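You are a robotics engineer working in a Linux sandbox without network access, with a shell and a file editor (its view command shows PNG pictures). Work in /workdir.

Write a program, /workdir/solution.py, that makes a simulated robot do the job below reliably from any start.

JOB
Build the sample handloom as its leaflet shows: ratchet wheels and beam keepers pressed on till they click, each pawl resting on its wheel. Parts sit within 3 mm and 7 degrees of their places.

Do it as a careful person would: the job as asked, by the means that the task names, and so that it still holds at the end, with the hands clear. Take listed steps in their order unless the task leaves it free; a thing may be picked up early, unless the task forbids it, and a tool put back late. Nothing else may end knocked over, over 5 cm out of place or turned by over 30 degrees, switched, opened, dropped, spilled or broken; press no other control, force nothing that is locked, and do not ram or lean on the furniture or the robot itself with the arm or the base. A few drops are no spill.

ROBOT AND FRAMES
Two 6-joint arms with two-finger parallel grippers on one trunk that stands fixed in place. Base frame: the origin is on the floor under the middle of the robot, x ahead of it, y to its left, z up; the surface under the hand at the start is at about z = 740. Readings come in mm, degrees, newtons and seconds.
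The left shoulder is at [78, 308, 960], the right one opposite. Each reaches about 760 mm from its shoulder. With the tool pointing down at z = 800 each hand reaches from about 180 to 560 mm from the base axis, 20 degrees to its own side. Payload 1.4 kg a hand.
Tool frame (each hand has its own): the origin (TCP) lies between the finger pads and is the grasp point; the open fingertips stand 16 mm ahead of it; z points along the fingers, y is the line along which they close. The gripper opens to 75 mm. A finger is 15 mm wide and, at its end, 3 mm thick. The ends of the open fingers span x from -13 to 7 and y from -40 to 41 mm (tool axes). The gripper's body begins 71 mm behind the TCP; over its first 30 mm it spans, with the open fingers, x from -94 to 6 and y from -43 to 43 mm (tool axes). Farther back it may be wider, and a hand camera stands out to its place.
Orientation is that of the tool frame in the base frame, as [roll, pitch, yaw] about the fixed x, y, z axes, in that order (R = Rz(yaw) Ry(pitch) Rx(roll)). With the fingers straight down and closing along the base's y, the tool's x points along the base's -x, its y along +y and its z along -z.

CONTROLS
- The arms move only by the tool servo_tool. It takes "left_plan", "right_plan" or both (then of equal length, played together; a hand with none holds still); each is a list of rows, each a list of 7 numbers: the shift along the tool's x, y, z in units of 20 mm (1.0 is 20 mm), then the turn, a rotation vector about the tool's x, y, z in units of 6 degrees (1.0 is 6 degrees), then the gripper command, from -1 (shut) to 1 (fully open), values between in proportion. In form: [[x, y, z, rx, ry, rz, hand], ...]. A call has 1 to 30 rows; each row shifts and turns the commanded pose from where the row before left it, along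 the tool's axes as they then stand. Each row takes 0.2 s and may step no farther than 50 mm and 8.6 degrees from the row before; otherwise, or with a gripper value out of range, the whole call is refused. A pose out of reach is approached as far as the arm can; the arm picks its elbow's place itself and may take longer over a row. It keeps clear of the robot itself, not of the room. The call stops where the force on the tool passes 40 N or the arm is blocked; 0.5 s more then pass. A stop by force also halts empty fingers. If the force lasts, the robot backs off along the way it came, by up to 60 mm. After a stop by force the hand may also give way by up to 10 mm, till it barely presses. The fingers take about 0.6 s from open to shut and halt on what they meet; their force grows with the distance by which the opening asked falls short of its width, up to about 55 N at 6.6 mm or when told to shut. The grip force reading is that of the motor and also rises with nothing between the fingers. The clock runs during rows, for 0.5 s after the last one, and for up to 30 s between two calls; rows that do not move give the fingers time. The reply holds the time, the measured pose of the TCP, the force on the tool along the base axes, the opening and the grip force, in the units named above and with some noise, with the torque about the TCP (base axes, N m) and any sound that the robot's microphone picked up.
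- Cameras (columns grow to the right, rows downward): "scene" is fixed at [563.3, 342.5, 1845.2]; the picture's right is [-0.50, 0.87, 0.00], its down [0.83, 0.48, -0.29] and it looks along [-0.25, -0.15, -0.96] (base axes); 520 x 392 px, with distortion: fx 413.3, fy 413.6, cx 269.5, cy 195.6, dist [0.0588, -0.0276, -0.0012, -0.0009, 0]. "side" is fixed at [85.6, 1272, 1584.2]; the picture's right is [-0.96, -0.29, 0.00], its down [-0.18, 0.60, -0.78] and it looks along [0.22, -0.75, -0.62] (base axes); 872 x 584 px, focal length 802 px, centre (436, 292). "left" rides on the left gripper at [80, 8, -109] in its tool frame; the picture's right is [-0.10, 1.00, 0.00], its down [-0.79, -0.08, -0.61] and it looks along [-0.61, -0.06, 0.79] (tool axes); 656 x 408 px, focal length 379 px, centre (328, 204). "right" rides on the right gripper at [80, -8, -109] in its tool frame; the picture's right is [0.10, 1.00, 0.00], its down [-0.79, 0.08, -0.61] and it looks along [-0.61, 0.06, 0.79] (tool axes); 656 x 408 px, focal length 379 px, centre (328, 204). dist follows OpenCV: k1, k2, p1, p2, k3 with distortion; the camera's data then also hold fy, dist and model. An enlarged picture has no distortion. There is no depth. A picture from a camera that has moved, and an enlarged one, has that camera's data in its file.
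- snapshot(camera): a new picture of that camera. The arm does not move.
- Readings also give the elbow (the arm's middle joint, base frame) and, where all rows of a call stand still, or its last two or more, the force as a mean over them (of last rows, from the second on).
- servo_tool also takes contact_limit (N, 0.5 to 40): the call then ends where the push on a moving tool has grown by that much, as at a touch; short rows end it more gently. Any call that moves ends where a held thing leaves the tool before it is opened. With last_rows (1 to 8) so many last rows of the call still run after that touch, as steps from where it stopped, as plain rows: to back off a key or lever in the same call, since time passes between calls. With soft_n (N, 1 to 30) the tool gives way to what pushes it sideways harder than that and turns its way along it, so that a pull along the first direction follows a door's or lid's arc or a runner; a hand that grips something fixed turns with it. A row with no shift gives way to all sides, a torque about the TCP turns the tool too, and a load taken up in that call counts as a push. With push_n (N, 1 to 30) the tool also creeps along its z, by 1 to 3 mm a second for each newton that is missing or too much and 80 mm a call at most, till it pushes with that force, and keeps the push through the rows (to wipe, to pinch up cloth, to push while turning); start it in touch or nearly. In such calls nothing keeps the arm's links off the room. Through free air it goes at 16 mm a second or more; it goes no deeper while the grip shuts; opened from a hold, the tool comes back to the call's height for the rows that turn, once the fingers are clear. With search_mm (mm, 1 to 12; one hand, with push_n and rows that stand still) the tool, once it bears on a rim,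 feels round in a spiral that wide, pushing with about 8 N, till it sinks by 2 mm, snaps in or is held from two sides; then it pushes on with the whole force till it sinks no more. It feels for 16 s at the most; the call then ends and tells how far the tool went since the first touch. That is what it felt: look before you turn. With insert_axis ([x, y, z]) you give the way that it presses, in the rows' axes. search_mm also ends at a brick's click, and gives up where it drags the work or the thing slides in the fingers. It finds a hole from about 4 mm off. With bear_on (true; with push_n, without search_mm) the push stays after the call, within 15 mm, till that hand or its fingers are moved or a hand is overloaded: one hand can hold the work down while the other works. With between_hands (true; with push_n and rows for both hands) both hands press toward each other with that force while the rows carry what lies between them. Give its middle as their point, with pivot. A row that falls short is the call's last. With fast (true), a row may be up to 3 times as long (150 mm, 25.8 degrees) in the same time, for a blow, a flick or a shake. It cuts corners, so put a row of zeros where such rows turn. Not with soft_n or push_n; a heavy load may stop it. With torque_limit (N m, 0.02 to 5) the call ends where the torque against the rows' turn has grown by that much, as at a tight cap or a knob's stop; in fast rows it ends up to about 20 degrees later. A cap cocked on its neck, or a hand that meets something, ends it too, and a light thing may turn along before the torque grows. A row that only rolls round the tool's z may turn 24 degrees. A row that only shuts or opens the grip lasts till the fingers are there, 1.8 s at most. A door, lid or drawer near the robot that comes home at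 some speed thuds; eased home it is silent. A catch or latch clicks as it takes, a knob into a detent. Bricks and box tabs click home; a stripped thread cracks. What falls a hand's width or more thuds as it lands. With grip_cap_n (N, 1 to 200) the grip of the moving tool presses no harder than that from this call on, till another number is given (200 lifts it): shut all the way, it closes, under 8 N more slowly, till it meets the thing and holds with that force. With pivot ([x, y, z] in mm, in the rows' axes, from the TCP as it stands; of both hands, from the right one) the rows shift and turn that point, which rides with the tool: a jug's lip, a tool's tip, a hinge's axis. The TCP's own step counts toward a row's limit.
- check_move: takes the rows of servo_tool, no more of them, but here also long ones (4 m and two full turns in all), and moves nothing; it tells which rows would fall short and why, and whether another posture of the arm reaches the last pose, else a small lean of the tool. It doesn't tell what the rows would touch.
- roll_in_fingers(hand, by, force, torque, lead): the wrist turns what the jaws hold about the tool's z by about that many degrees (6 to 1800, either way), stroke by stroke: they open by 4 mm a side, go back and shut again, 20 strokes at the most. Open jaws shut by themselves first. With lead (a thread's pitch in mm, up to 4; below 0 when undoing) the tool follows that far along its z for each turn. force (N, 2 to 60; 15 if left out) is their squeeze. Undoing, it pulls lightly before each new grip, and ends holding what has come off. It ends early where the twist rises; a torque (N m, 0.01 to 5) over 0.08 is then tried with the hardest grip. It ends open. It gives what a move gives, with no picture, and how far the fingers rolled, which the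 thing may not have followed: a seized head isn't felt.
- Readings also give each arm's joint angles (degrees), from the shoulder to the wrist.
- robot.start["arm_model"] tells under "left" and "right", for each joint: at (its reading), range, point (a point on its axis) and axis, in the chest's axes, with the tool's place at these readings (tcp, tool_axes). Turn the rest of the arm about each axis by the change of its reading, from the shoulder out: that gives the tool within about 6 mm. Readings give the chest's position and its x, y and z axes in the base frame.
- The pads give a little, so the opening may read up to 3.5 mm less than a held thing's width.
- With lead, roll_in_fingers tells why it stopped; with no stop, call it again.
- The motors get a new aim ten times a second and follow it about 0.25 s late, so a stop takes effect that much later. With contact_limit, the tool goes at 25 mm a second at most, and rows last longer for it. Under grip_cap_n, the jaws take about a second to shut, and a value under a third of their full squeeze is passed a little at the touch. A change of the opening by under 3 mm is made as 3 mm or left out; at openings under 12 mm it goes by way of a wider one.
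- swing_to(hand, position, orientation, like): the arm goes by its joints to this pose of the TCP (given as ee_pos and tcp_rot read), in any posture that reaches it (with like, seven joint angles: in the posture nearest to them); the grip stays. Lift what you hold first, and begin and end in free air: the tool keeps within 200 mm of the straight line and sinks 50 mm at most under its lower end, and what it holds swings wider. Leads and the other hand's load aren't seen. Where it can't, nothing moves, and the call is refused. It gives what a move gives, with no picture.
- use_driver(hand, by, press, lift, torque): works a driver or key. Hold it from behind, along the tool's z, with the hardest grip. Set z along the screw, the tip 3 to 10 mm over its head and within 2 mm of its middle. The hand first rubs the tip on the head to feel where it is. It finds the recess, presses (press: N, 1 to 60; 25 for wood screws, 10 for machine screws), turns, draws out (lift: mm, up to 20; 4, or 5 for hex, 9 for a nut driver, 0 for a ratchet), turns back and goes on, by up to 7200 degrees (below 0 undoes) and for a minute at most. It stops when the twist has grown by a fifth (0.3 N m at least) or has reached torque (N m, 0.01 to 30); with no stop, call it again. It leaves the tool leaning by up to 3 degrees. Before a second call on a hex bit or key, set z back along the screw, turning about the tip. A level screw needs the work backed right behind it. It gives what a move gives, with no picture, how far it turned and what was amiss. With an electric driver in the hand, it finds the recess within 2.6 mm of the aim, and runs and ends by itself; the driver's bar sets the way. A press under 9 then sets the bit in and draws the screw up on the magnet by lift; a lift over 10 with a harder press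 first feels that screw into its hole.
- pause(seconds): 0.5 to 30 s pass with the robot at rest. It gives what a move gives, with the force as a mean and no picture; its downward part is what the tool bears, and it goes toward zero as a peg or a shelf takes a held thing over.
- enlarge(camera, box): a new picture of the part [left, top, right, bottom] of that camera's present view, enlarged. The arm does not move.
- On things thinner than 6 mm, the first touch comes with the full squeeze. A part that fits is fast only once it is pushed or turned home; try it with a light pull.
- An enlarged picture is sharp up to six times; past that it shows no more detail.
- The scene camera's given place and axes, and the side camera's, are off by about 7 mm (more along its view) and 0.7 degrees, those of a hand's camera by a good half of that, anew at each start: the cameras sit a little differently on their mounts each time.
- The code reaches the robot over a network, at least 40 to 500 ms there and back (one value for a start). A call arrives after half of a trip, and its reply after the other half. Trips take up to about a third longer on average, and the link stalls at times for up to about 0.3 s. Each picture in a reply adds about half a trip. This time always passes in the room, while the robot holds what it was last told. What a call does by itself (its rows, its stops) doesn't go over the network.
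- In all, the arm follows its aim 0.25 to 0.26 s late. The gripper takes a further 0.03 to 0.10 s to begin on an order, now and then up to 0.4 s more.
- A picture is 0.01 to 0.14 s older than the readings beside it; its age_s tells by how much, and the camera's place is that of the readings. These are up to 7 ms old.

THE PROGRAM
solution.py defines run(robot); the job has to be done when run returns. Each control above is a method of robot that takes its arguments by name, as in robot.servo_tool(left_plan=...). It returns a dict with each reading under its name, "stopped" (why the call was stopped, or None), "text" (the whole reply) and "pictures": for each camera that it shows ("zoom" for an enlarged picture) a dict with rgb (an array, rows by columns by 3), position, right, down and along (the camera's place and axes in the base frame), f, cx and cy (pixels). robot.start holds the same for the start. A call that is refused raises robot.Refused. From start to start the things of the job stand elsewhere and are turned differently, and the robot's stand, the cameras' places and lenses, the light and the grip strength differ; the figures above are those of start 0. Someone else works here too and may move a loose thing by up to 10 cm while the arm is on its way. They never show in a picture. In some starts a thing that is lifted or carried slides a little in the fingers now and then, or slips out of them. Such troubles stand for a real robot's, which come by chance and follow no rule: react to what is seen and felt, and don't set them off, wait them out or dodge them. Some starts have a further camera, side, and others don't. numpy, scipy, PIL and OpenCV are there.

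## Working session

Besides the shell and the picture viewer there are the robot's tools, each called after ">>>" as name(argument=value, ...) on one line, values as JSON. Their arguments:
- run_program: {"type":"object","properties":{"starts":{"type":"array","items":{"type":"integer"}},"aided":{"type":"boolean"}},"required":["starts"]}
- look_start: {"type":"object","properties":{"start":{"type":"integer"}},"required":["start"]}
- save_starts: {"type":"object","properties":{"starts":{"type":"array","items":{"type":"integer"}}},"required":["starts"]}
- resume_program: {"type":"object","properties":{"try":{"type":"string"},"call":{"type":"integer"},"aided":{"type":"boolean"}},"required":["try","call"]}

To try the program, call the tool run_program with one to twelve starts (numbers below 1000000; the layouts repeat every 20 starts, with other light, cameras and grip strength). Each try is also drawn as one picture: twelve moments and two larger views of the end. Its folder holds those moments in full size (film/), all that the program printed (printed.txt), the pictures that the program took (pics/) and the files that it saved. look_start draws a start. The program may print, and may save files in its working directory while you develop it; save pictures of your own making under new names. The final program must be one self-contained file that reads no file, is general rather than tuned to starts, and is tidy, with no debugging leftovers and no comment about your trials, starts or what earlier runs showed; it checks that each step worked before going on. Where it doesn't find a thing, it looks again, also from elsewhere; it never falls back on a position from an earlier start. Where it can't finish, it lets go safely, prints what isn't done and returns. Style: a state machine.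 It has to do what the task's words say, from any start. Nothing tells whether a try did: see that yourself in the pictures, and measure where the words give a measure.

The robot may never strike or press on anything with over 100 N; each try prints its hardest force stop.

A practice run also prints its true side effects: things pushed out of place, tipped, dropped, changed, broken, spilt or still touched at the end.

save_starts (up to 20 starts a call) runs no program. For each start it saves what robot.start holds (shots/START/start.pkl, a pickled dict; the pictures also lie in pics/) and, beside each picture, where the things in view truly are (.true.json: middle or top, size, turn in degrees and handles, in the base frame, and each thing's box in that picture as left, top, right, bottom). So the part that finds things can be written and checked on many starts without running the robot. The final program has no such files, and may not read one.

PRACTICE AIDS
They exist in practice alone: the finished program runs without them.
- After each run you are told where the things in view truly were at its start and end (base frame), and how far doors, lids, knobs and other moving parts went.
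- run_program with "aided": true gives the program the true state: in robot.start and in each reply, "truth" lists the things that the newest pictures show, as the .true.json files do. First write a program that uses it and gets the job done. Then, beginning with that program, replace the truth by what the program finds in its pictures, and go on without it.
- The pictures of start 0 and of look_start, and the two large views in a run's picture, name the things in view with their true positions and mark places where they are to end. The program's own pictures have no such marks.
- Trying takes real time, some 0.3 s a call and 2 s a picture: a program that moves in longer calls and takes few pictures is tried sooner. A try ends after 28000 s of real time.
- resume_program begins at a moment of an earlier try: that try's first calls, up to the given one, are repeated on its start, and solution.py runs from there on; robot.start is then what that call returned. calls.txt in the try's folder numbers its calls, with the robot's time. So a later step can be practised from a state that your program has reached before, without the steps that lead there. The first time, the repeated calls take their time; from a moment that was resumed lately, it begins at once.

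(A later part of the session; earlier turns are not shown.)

View /workdir/v/a.png

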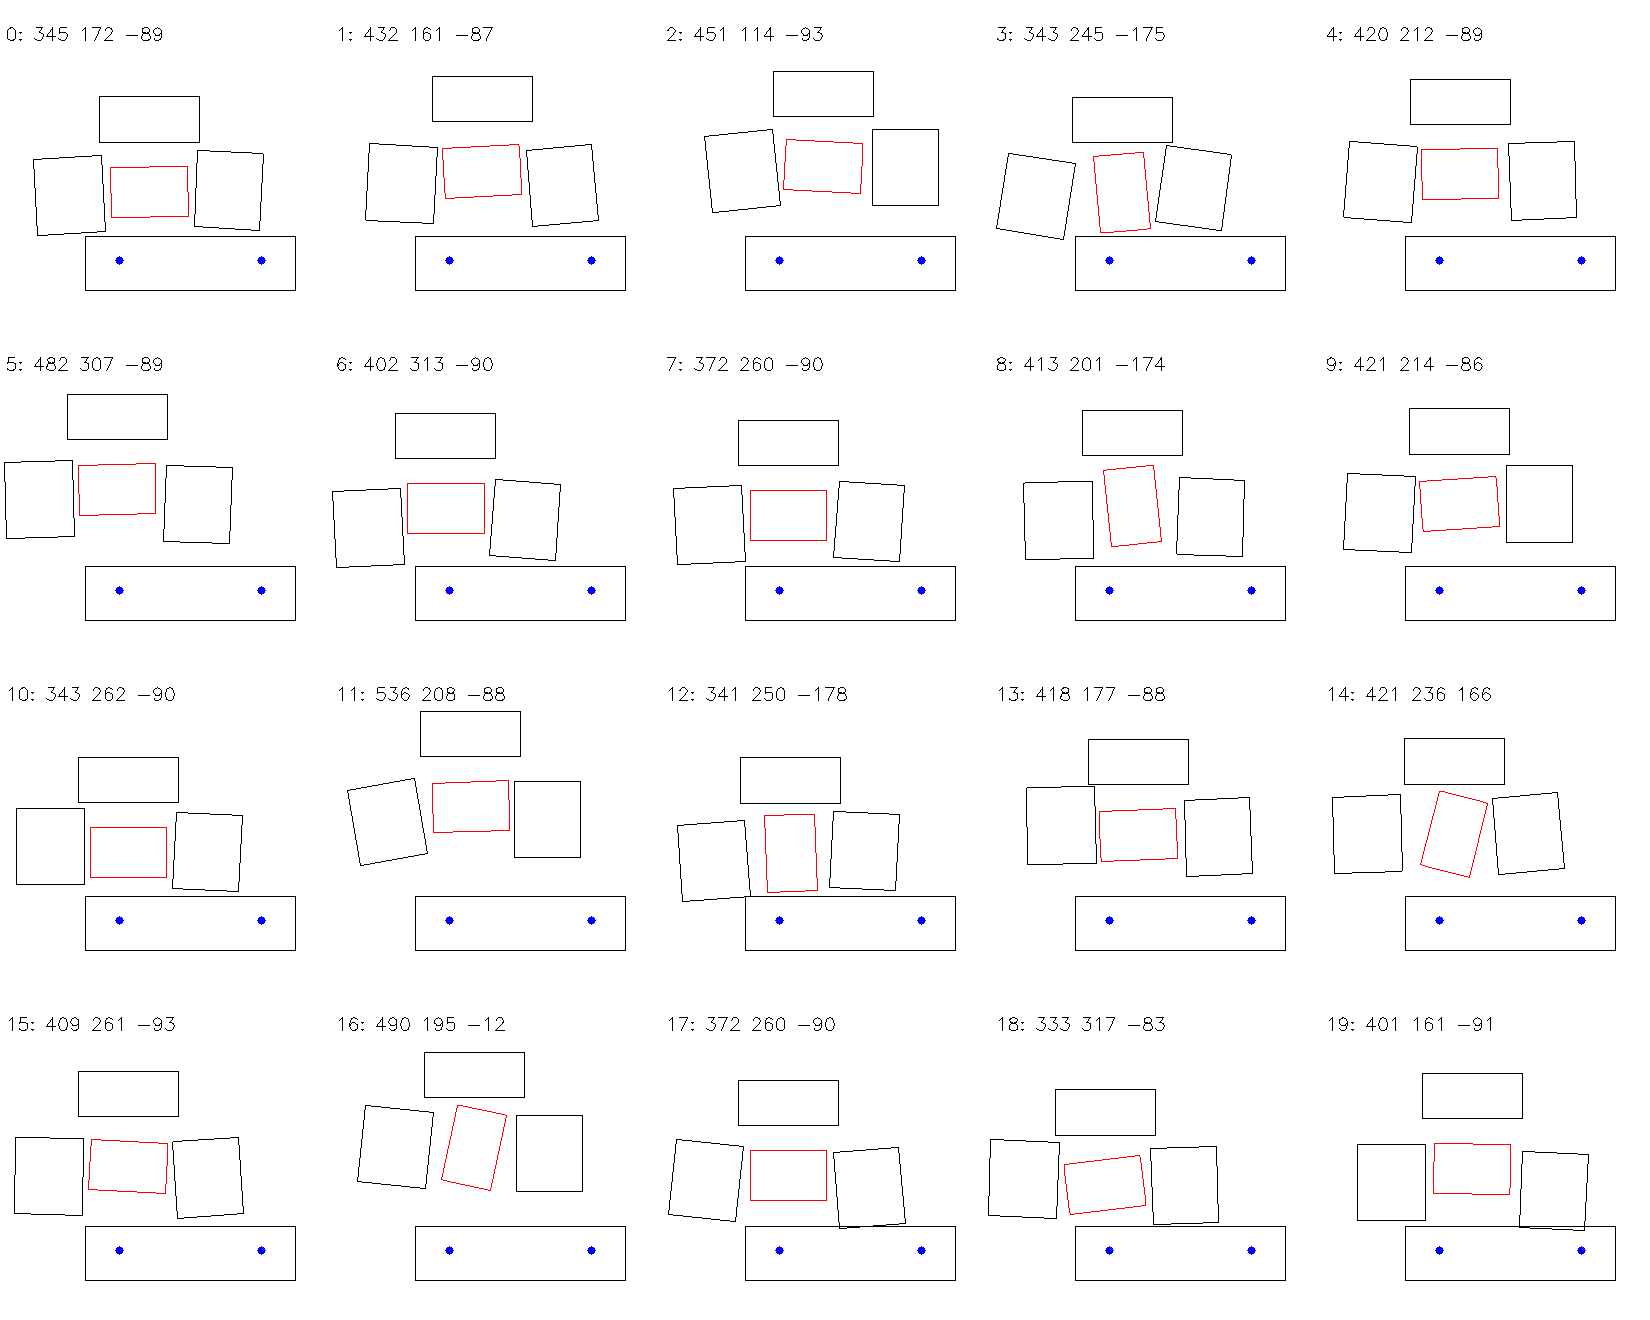

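```bash
cd /workdir && ls && ls src dev && wc -l src/*.py && tail -30 solution.py
```

```text
dev
pics
runs
shots
solution.py
src
src_old5
start0
v
dev:
D.json
aims.py
arm0.pkl
arm1.py
arm2.py
cols.pkl
debug.py
dims.py
e1.py
e2.py
e3.py
e4.py
e5.py
e6.py
ed.py
env.py
envd.py
fing.py
fnd.py
fv.py
goodviews.pkl
ins.sh
kin0.py
lg.sh
lib0.py
m.py
meas.py
mk.py
plan1.py
plib.py
pm.py
sum.sh
surv.py
t.py
x1.py
x2.py
x3.py
x4.py
x5.py
x6.py
x7.py
x8.py
x9.py
xlib.py
zv.py

src:
0_head.py
a_geom.py
b_models.py
c_vision.py
d_arm.py
e_plan.py
f_loom.py
g_world.py
h_build.py
    11 src/0_head.py
   213 src/a_geom.py
   132 src/b_models.py
   332 src/c_vision.py
   235 src/d_arm.py
   116 src/e_plan.py
   329 src/f_loom.py
   324 src/g_world.py
   593 src/h_build.py
  2285 total
def _trace(name, cls=Insertion):
    f = getattr(cls, name)
    def g(s, *a, **k):
        r = f(s, *a, **k)
        if name == 'lead': show(s, '      L')
        elif name == 'bear': show(s, '      B%.0f%s' % (a[0], np.array(a[1]) if len(a) > 1 else ''))
        elif name == 'measure': show(s, '    measure shift %s' % s.shift)
        elif name == 'hover': show(s, '    hover %s' % s.signs)
        elif name == 'attempt': log('    ATTEMPT', s.part.name, r)
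        return r
    setattr(cls, name, g)
for _n in ('lead', 'bear', 'hover', 'measure', 'attempt'): _trace(_n)
_trace('attempt', Threading)
_cb = Press.bear
def _cb2(s, f):
    _cb(s, f); a = s.arm
    log('      C%d' % f, 'tip', s.where() - s.foothold, 'open', a.opening, 'F', a.force @ s.world.base.T[:3, :3], 'off %.0f %.1f' % apart(a.tool, a.aimed), a.clicked)
Press.bear = _cb2

def _tr(cls, name, fmt):
    f = getattr(cls, name)
    def g(s, *a, **k):
        r = f(s, *a, **k)
        if name == 'guesses': r = list(r)
        log('   ' + name.upper(), fmt(s, r, *a)); return r
    setattr(cls, name, g)
_tr(Search, 'guesses', lambda s, r, v, c: (c, ['%.2f %s' % (x, T[:3, 3]) for x, T in r[:1]]))
_tr(Search, 'examine', lambda s, r, g: ('%.2f' % r[0], 'from', g[:3, 3], 'to', r[1][:3, 3], 'up', r[1][2, :3].round(2).tolist()))
_tr(Builder, 'effort', lambda s, r, T: '%.0f %.0f' % (heading(T), r))
_tr(Planner, 'plan', lambda s, r, *a: '%s %.1f %s' % (s.part.name, r[0], [(l.arm.name, l.ending) for l in r[1]]))
```

>>> run_program(starts=[0,3,4,10,13,15])

```text
start 0: the program ran to its end; ended at 617 s after 463 calls; force stops 0; side effects: none; picture: runs/043_start0/film.png
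truly, at the start (base frame, mm): loom base middle [345.0, 172.0, 751.0], turned -89.0 degrees; pinned loom side middle [328.0, 560.0, 801.0], turned 3.0 degrees; cross rail middle [330.0, 512.0, 771.0], turned 3.0 degrees; cloth beam middle [358.0, -59.0, 772.0], turned -93.0 degrees; pawl middle [380.0, -223.0, 751.0], turned -3.0 degrees; heddle post middle [215.0, 397.0, 804.0], turned -87.0 degrees; plain loom side middle [325.0, 614.0, 801.0], turned 3.0 degrees; cross rail middle [333.0, 470.0, 771.0], turned 3.0 degrees; warp beam middle [355.0, -123.0, 772.0], turned -93.0 degrees; pawl middle [458.0, -227.0, 751.0], turned -3.0 degrees; heddle post middle [459.0, 411.0, 804.0], turned -87.0 degrees; heddle middle [335.0, 428.0, 794.0], turned 3.0 degrees; sample shuttle middle [352.0, -171.0, 755.0], turned -93.0 degrees; beam keeper middle [201.0, -278.0, 760.0], turned 171.0 degrees; beam keeper middle [312.0, -267.0, 764.0], turned -3.0 degrees; beam keeper middle [356.0, -289.0, 765.0], turned -3.0 degrees
truly, at the end (base frame, mm): loom base middle [345.0, 172.0, 751.0], turned -89.0 degrees; pinned loom side middle [250.0, 171.0, 800.0], turned -89.0 degrees; cross rail middle [343.0, 301.0, 814.0], turned 1.0 degrees; cloth beam middle [358.0, -59.0, 772.0], turned -93.0 degrees; pawl middle [380.0, -223.0, 751.0], turned -3.0 degrees; heddle post middle [409.0, 173.0, 800.0], turned -89.0 degrees; plain loom side middle [430.0, 174.0, 800.0], turned -89.0 degrees; cross rail middle [349.0, 45.0, 814.0], turned 1.0 degrees; warp beam middle [355.0, -123.0, 772.0], turned -93.0 degrees; pawl middle [458.0, -227.0, 751.0], turned -3.0 degrees; heddle post middle [281.0, 171.0, 800.0], turned 91.0 degrees; heddle middle [335.0, 428.0, 794.0], turned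 3.0 degrees; sample shuttle middle [352.0, -171.0, 755.0], turned -93.0 degrees; beam keeper middle [201.0, -278.0, 760.0], turned 171.0 degrees; beam keeper middle [312.0, -267.0, 764.0], turned -3.0 degrees; beam keeper middle [356.0, -289.0, 765.0], turned -3.0 degrees

start 3: the program ran to its end; ended at 846 s after 508 calls; force stops 0; side effects: none; picture: runs/043_start3/film.png
truly, at the start (base frame, mm): loom base middle [343.0, 245.0, 751.0], turned -175.0 degrees; pinned loom side middle [336.0, 660.0, 801.0], turned -9.0 degrees; cross rail middle [328.0, 612.0, 771.0], turned -9.0 degrees; cloth beam middle [375.0, 45.0, 772.0], turned -98.0 degrees; pawl middle [384.0, -120.0, 751.0], turned -8.0 degrees; heddle post middle [190.0, 526.0, 804.0], turned -99.0 degrees; plain loom side middle [345.0, 713.0, 801.0], turned -9.0 degrees; cross rail middle [321.0, 571.0, 771.0], turned -9.0 degrees; warp beam middle [367.0, -18.0, 772.0], turned -98.0 degrees; pawl middle [462.0, -130.0, 751.0], turned -8.0 degrees; heddle post middle [431.0, 486.0, 804.0], turned -99.0 degrees; heddle middle [314.0, 530.0, 794.0], turned -9.0 degrees; sample shuttle middle [360.0, -66.0, 755.0], turned -98.0 degrees; beam keeper middle [243.0, -149.0, 764.0], turned -8.0 degrees; beam keeper middle [313.0, -158.0, 764.0], turned -8.0 degrees; beam keeper middle [382.0, -168.0, 764.0], turned -8.0 degrees
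truly, at the end (base frame, mm): loom base middle [343.0, 245.0, 751.0], turned -175.0 degrees; pinned loom side middle [352.0, 150.0, 800.0], turned 5.0 degrees; cross rail middle [216.0, 233.0, 814.0], turned -85.0 degrees; cloth beam middle [375.0, 45.0, 772.0], turned -98.0 degrees; pawl middle [384.0, -120.0, 751.0], turned -8.0 degrees; heddle post middle [337.0, 308.0, 800.0], turned 5.0 degrees; plain loom side middle [335.0, 330.0, 800.0], turned 5.0 degrees; cross rail middle [470.0, 257.0, 814.0], turned 95.0 degrees; warp beam middle [367.0, -18.0, 772.0], turned -98.0 degrees; pawl middle [462.0, -130.0, 751.0], turned -8.0 degrees; heddle post middle [349.0, 181.0, 800.0], turned -174.0 degrees; heddle middle [314.0, 529.0, 794.0], turned -9.0 degrees; sample shuttle middle [360.0, -66.0, 755.0], turned -98.0 degrees; beam keeper middle [243.0, -149.0, 764.0], turned -8.0 degrees; beam keeper middle [313.0, -158.0, 764.0], turned -8.0 degrees; beam keeper middle [382.0, -168.0, 764.0], turned -8.0 degrees

start 4: the program ran to its end; ended at 867 s after 652 calls; force stops 0; side effects: none; picture: runs/043_start4/film.png
truly, at the start (base frame, mm): loom base middle [420.0, 212.0, 751.0], turned -89.0 degrees; pinned loom side middle [393.0, 600.0, 801.0], turned -5.0 degrees; cross rail middle [389.0, 552.0, 771.0], turned -5.0 degrees; cloth beam middle [389.0, -33.0, 772.0], turned -88.0 degrees; pawl middle [427.0, -194.0, 751.0], turned 2.0 degrees; heddle post middle [259.0, 454.0, 804.0], turned -95.0 degrees; plain loom side middle [397.0, 653.0, 801.0], turned -5.0 degrees; cross rail middle [386.0, 510.0, 771.0], turned -5.0 degrees; warp beam middle [392.0, -97.0, 772.0], turned -88.0 degrees; pawl middle [505.0,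 -190.0, 751.0], turned 2.0 degrees; heddle post middle [502.0, 434.0, 804.0], turned -95.0 degrees; heddle middle [382.0, 468.0, 794.0], turned -5.0 degrees; sample shuttle middle [393.0, -145.0, 755.0], turned -88.0 degrees; beam keeper middle [293.0, -247.0, 764.0], turned 2.0 degrees; beam keeper middle [363.0, -244.0, 764.0], turned 2.0 degrees; beam keeper middle [433.0, -241.0, 764.0], turned 2.0 degrees
truly, at the end (base frame, mm): loom base middle [420.0, 212.0, 751.0], turned -89.0 degrees; pinned loom side middle [325.0, 209.0, 800.0], turned -89.0 degrees; cross rail middle [417.0, 339.0, 814.0], turned 1.0 degrees; cloth beam middle [389.0, -33.0, 772.0], turned -88.0 degrees; pawl middle [427.0, -194.0, 751.0], turned 2.0 degrees; heddle post middle [484.0, 213.0, 800.0], turned -89.0 degrees; plain loom side middle [505.0, 213.0, 800.0], turned -89.0 degrees; cross rail middle [384.0, 517.0, 780.0], turned -5.0 degrees; warp beam middle [392.0, -97.0, 772.0], turned -88.0 degrees; pawl middle [505.0, -190.0, 751.0], turned 2.0 degrees; heddle post middle [356.0, 210.0, 800.0], turned 91.0 degrees; heddle middle [382.0, 468.0, 794.0], turned -5.0 degrees; sample shuttle middle [393.0, -145.0, 755.0], turned -88.0 degrees; beam keeper middle [293.0, -247.0, 764.0], turned 2.0 degrees; beam keeper middle [363.0, -244.0, 764.0], turned 2.0 degrees; beam keeper middle [433.0, -241.0, 764.0], turned 2.0 degrees
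Setback: the left arm was stopped: stopped in row 1 (left hand): the held thing left the tool; the commanded pose is now the measured one.
Setback: there is no way to bring the rail to its place.

start 10: the program ran to its end; ended at 816 s after 526 calls; force stops 0; side effects: none; picture: runs/043_start10/film.png
truly, at the start (base frame, mm): loom base middle [343.0, 262.0, 751.0], turned -90.0 degrees; pinned loom side middle [368.0, 643.0, 801.0], turned 0.0 degrees; cross rail middle [368.0, 595.0, 771.0], turned 0.0 degrees; cloth beam middle [353.0, 31.0, 772.0], turned -93.0 degrees; pawl middle [374.0, -133.0, 751.0], turned -3.0 degrees; heddle post middle [245.0, 488.0, 804.0], turned -90.0 degrees; plain loom side middle [368.0, 697.0, 801.0], turned 0.0 degrees; cross rail middle [368.0, 553.0, 771.0], turned 0.0 degrees; warp beam middle [349.0, -33.0, 772.0], turned -93.0 degrees; pawl middle [452.0, -137.0, 751.0], turned -3.0 degrees; heddle post middle [489.0, 487.0, 804.0], turned -90.0 degrees; heddle middle [367.0, 511.0, 794.0], turned 0.0 degrees; sample shuttle middle [346.0, -81.0, 755.0], turned -93.0 degrees; beam keeper middle [236.0, -173.0, 764.0], turned -3.0 degrees; beam keeper middle [306.0, -177.0, 764.0], turned -3.0 degrees; beam keeper middle [375.0, -181.0, 764.0], turned -3.0 degrees
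truly, at the end (base frame, mm): loom base middle [343.0, 262.0, 751.0], turned -90.0 degrees; pinned loom side middle [248.0, 262.0, 800.0], turned -90.0 degrees; cross rail middle [344.0, 390.0, 814.0], turned 0.0 degrees; cloth beam middle [353.0, 31.0, 772.0], turned -93.0 degrees; pawl middle [374.0, -133.0, 751.0], turned -3.0 degrees; heddle post middle [406.0, 262.0, 800.0], turned -90.0 degrees; plain loom side middle [428.0, 261.0, 800.0], turned -90.0 degrees; cross rail middle [342.0, 134.0, 814.0], turned 0.0 degrees; warp beam middle [349.0, -33.0, 772.0], turned -93.0 degrees; pawl middle [452.0, -137.0, 751.0], turned -3.0 degrees; heddle post middle [278.0, 262.0, 800.0], turned 90.0 degrees; heddle middle [367.0, 511.0, 794.0], turned 0.0 degrees; sample shuttle middle [346.0, -81.0, 755.0], turned -93.0 degrees; beam keeper middle [236.0, -173.0, 764.0], turned -3.0 degrees; beam keeper middle [306.0, -177.0, 764.0], turned -3.0 degrees; beam keeper middle [375.0, -181.0, 764.0], turned -3.0 degrees

start 13: the program ran to its end; ended at 657 s after 456 calls; force stops 0; side effects: none; picture: runs/043_start13/film.png
truly, at the start (base frame, mm): loom base middle [418.0, 177.0, 751.0], turned -88.0 degrees; pinned loom side middle [455.0, 554.0, 801.0], turned 1.0 degrees; cross rail middle [456.0, 506.0, 771.0], turned 1.0 degrees; cloth beam middle [405.0, -57.0, 772.0], turned -88.0 degrees; pawl middle [443.0, -217.0, 751.0], turned 2.0 degrees; heddle post middle [335.0, 397.0, 804.0], turned -89.0 degrees; plain loom side middle [455.0, 608.0, 801.0], turned 1.0 degrees; cross rail middle [456.0, 464.0, 771.0], turned 1.0 degrees; warp beam middle [408.0, -121.0, 772.0], turned -88.0 degrees; pawl middle [520.0, -214.0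, 751.0], turned 2.0 degrees; heddle post middle [579.0, 399.0, 804.0], turned -89.0 degrees; heddle middle [457.0, 422.0, 794.0], turned 1.0 degrees; sample shuttle middle [409.0, -169.0, 755.0], turned -88.0 degrees; beam keeper middle [309.0, -271.0, 764.0], turned 2.0 degrees; beam keeper middle [379.0, -268.0, 764.0], turned 2.0 degrees; beam keeper middle [449.0, -265.0, 764.0], turned 2.0 degrees
truly, at the end (base frame, mm): loom base middle [418.0, 177.0, 751.0], turned -88.0 degrees; pinned loom side middle [323.0, 174.0, 800.0], turned -88.0 degrees; cross rail middle [414.0, 304.0, 814.0], turned 2.0 degrees; cloth beam middle [405.0, -57.0, 772.0], turned -88.0 degrees; pawl middle [443.0, -217.0, 751.0], turned 2.0 degrees; heddle post middle [482.0, 179.0, 800.0], turned -88.0 degrees; plain loom side middle [503.0, 179.0, 800.0], turned -88.0 degrees; cross rail middle [422.0, 49.0, 814.0], turned 2.0 degrees; warp beam middle [408.0, -121.0, 772.0], turned -88.0 degrees; pawl middle [520.0, -214.0, 751.0], turned 2.0 degrees; heddle post middle [353.0, 175.0, 800.0], turned 92.0 degrees; heddle middle [457.0, 422.0, 794.0], turned 1.0 degrees; sample shuttle middle [409.0, -169.0, 755.0], turned -88.0 degrees; beam keeper middle [309.0, -271.0, 764.0], turned 2.0 degrees; beam keeper middle [379.0, -268.0, 764.0], turned 2.0 degrees; beam keeper middle [449.0, -265.0, 764.0], turned 2.0 degrees

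start 15: the program ran to its end; ended at 660 s after 418 calls; force stops 0; side effects: none; picture: runs/043_start15/film.png
truly, at the start (base frame, mm): loom base middle [409.0, 261.0, 751.0], turned -93.0 degrees; pinned loom side middle [369.0, 647.0, 801.0], turned -1.0 degrees; cross rail middle [368.0, 599.0, 771.0], turned -1.0 degrees; cloth beam middle [357.0, 28.0, 772.0], turned -86.0 degrees; pawl middle [398.0, -132.0, 751.0], turned 4.0 degrees; heddle post middle [244.0, 494.0, 804.0], turned -91.0 degrees; plain loom side middle [371.0, 701.0, 801.0], turned -1.0 degrees; cross rail middle [367.0, 557.0, 771.0], turned -1.0 degrees; warp beam middle [361.0, -36.0, 772.0], turned -86.0 degrees; pawl middle [476.0, -127.0, 751.0], turned 4.0 degrees; heddle post middle [488.0, 488.0, 804.0], turned -91.0 degrees; heddle middle [366.0, 515.0, 794.0], turned -1.0 degrees; sample shuttle middle [364.0, -84.0, 755.0], turned -86.0 degrees; beam keeper middle [266.0, -189.0, 764.0], turned 4.0 degrees; beam keeper middle [336.0, -184.0, 764.0], turned 4.0 degrees; beam keeper middle [406.0, -180.0, 764.0], turned 4.0 degrees
truly, at the end (base frame, mm): loom base middle [409.0, 261.0, 751.0], turned -93.0 degrees; pinned loom side middle [314.0, 266.0, 800.0], turned -93.0 degrees; cross rail middle [415.0, 389.0, 814.0], turned -3.0 degrees; cloth beam middle [357.0, 28.0, 772.0], turned -86.0 degrees; pawl middle [398.0, -132.0, 751.0], turned 4.0 degrees; heddle post middle [473.0, 258.0, 800.0], turned -93.0 degrees; plain loom side middle [494.0, 256.0, 800.0], turned -93.0 degrees; cross rail middle [402.0, 133.0, 814.0], turned -3.0 degrees; warp beam middle [361.0, -36.0, 772.0], turned -86.0 degrees; pawl middle [476.0, -127.0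, 751.0], turned 4.0 degrees; heddle post middle [345.0, 264.0, 800.0], turned 88.0 degrees; heddle middle [366.0, 515.0, 794.0], turned -1.0 degrees; sample shuttle middle [364.0, -84.0, 755.0], turned -86.0 degrees; beam keeper middle [266.0, -189.0, 764.0], turned 4.0 degrees; beam keeper middle [336.0, -184.0, 764.0], turned 4.0 degrees; beam keeper middle [406.0, -180.0, 764.0], turned 4.0 degrees
```

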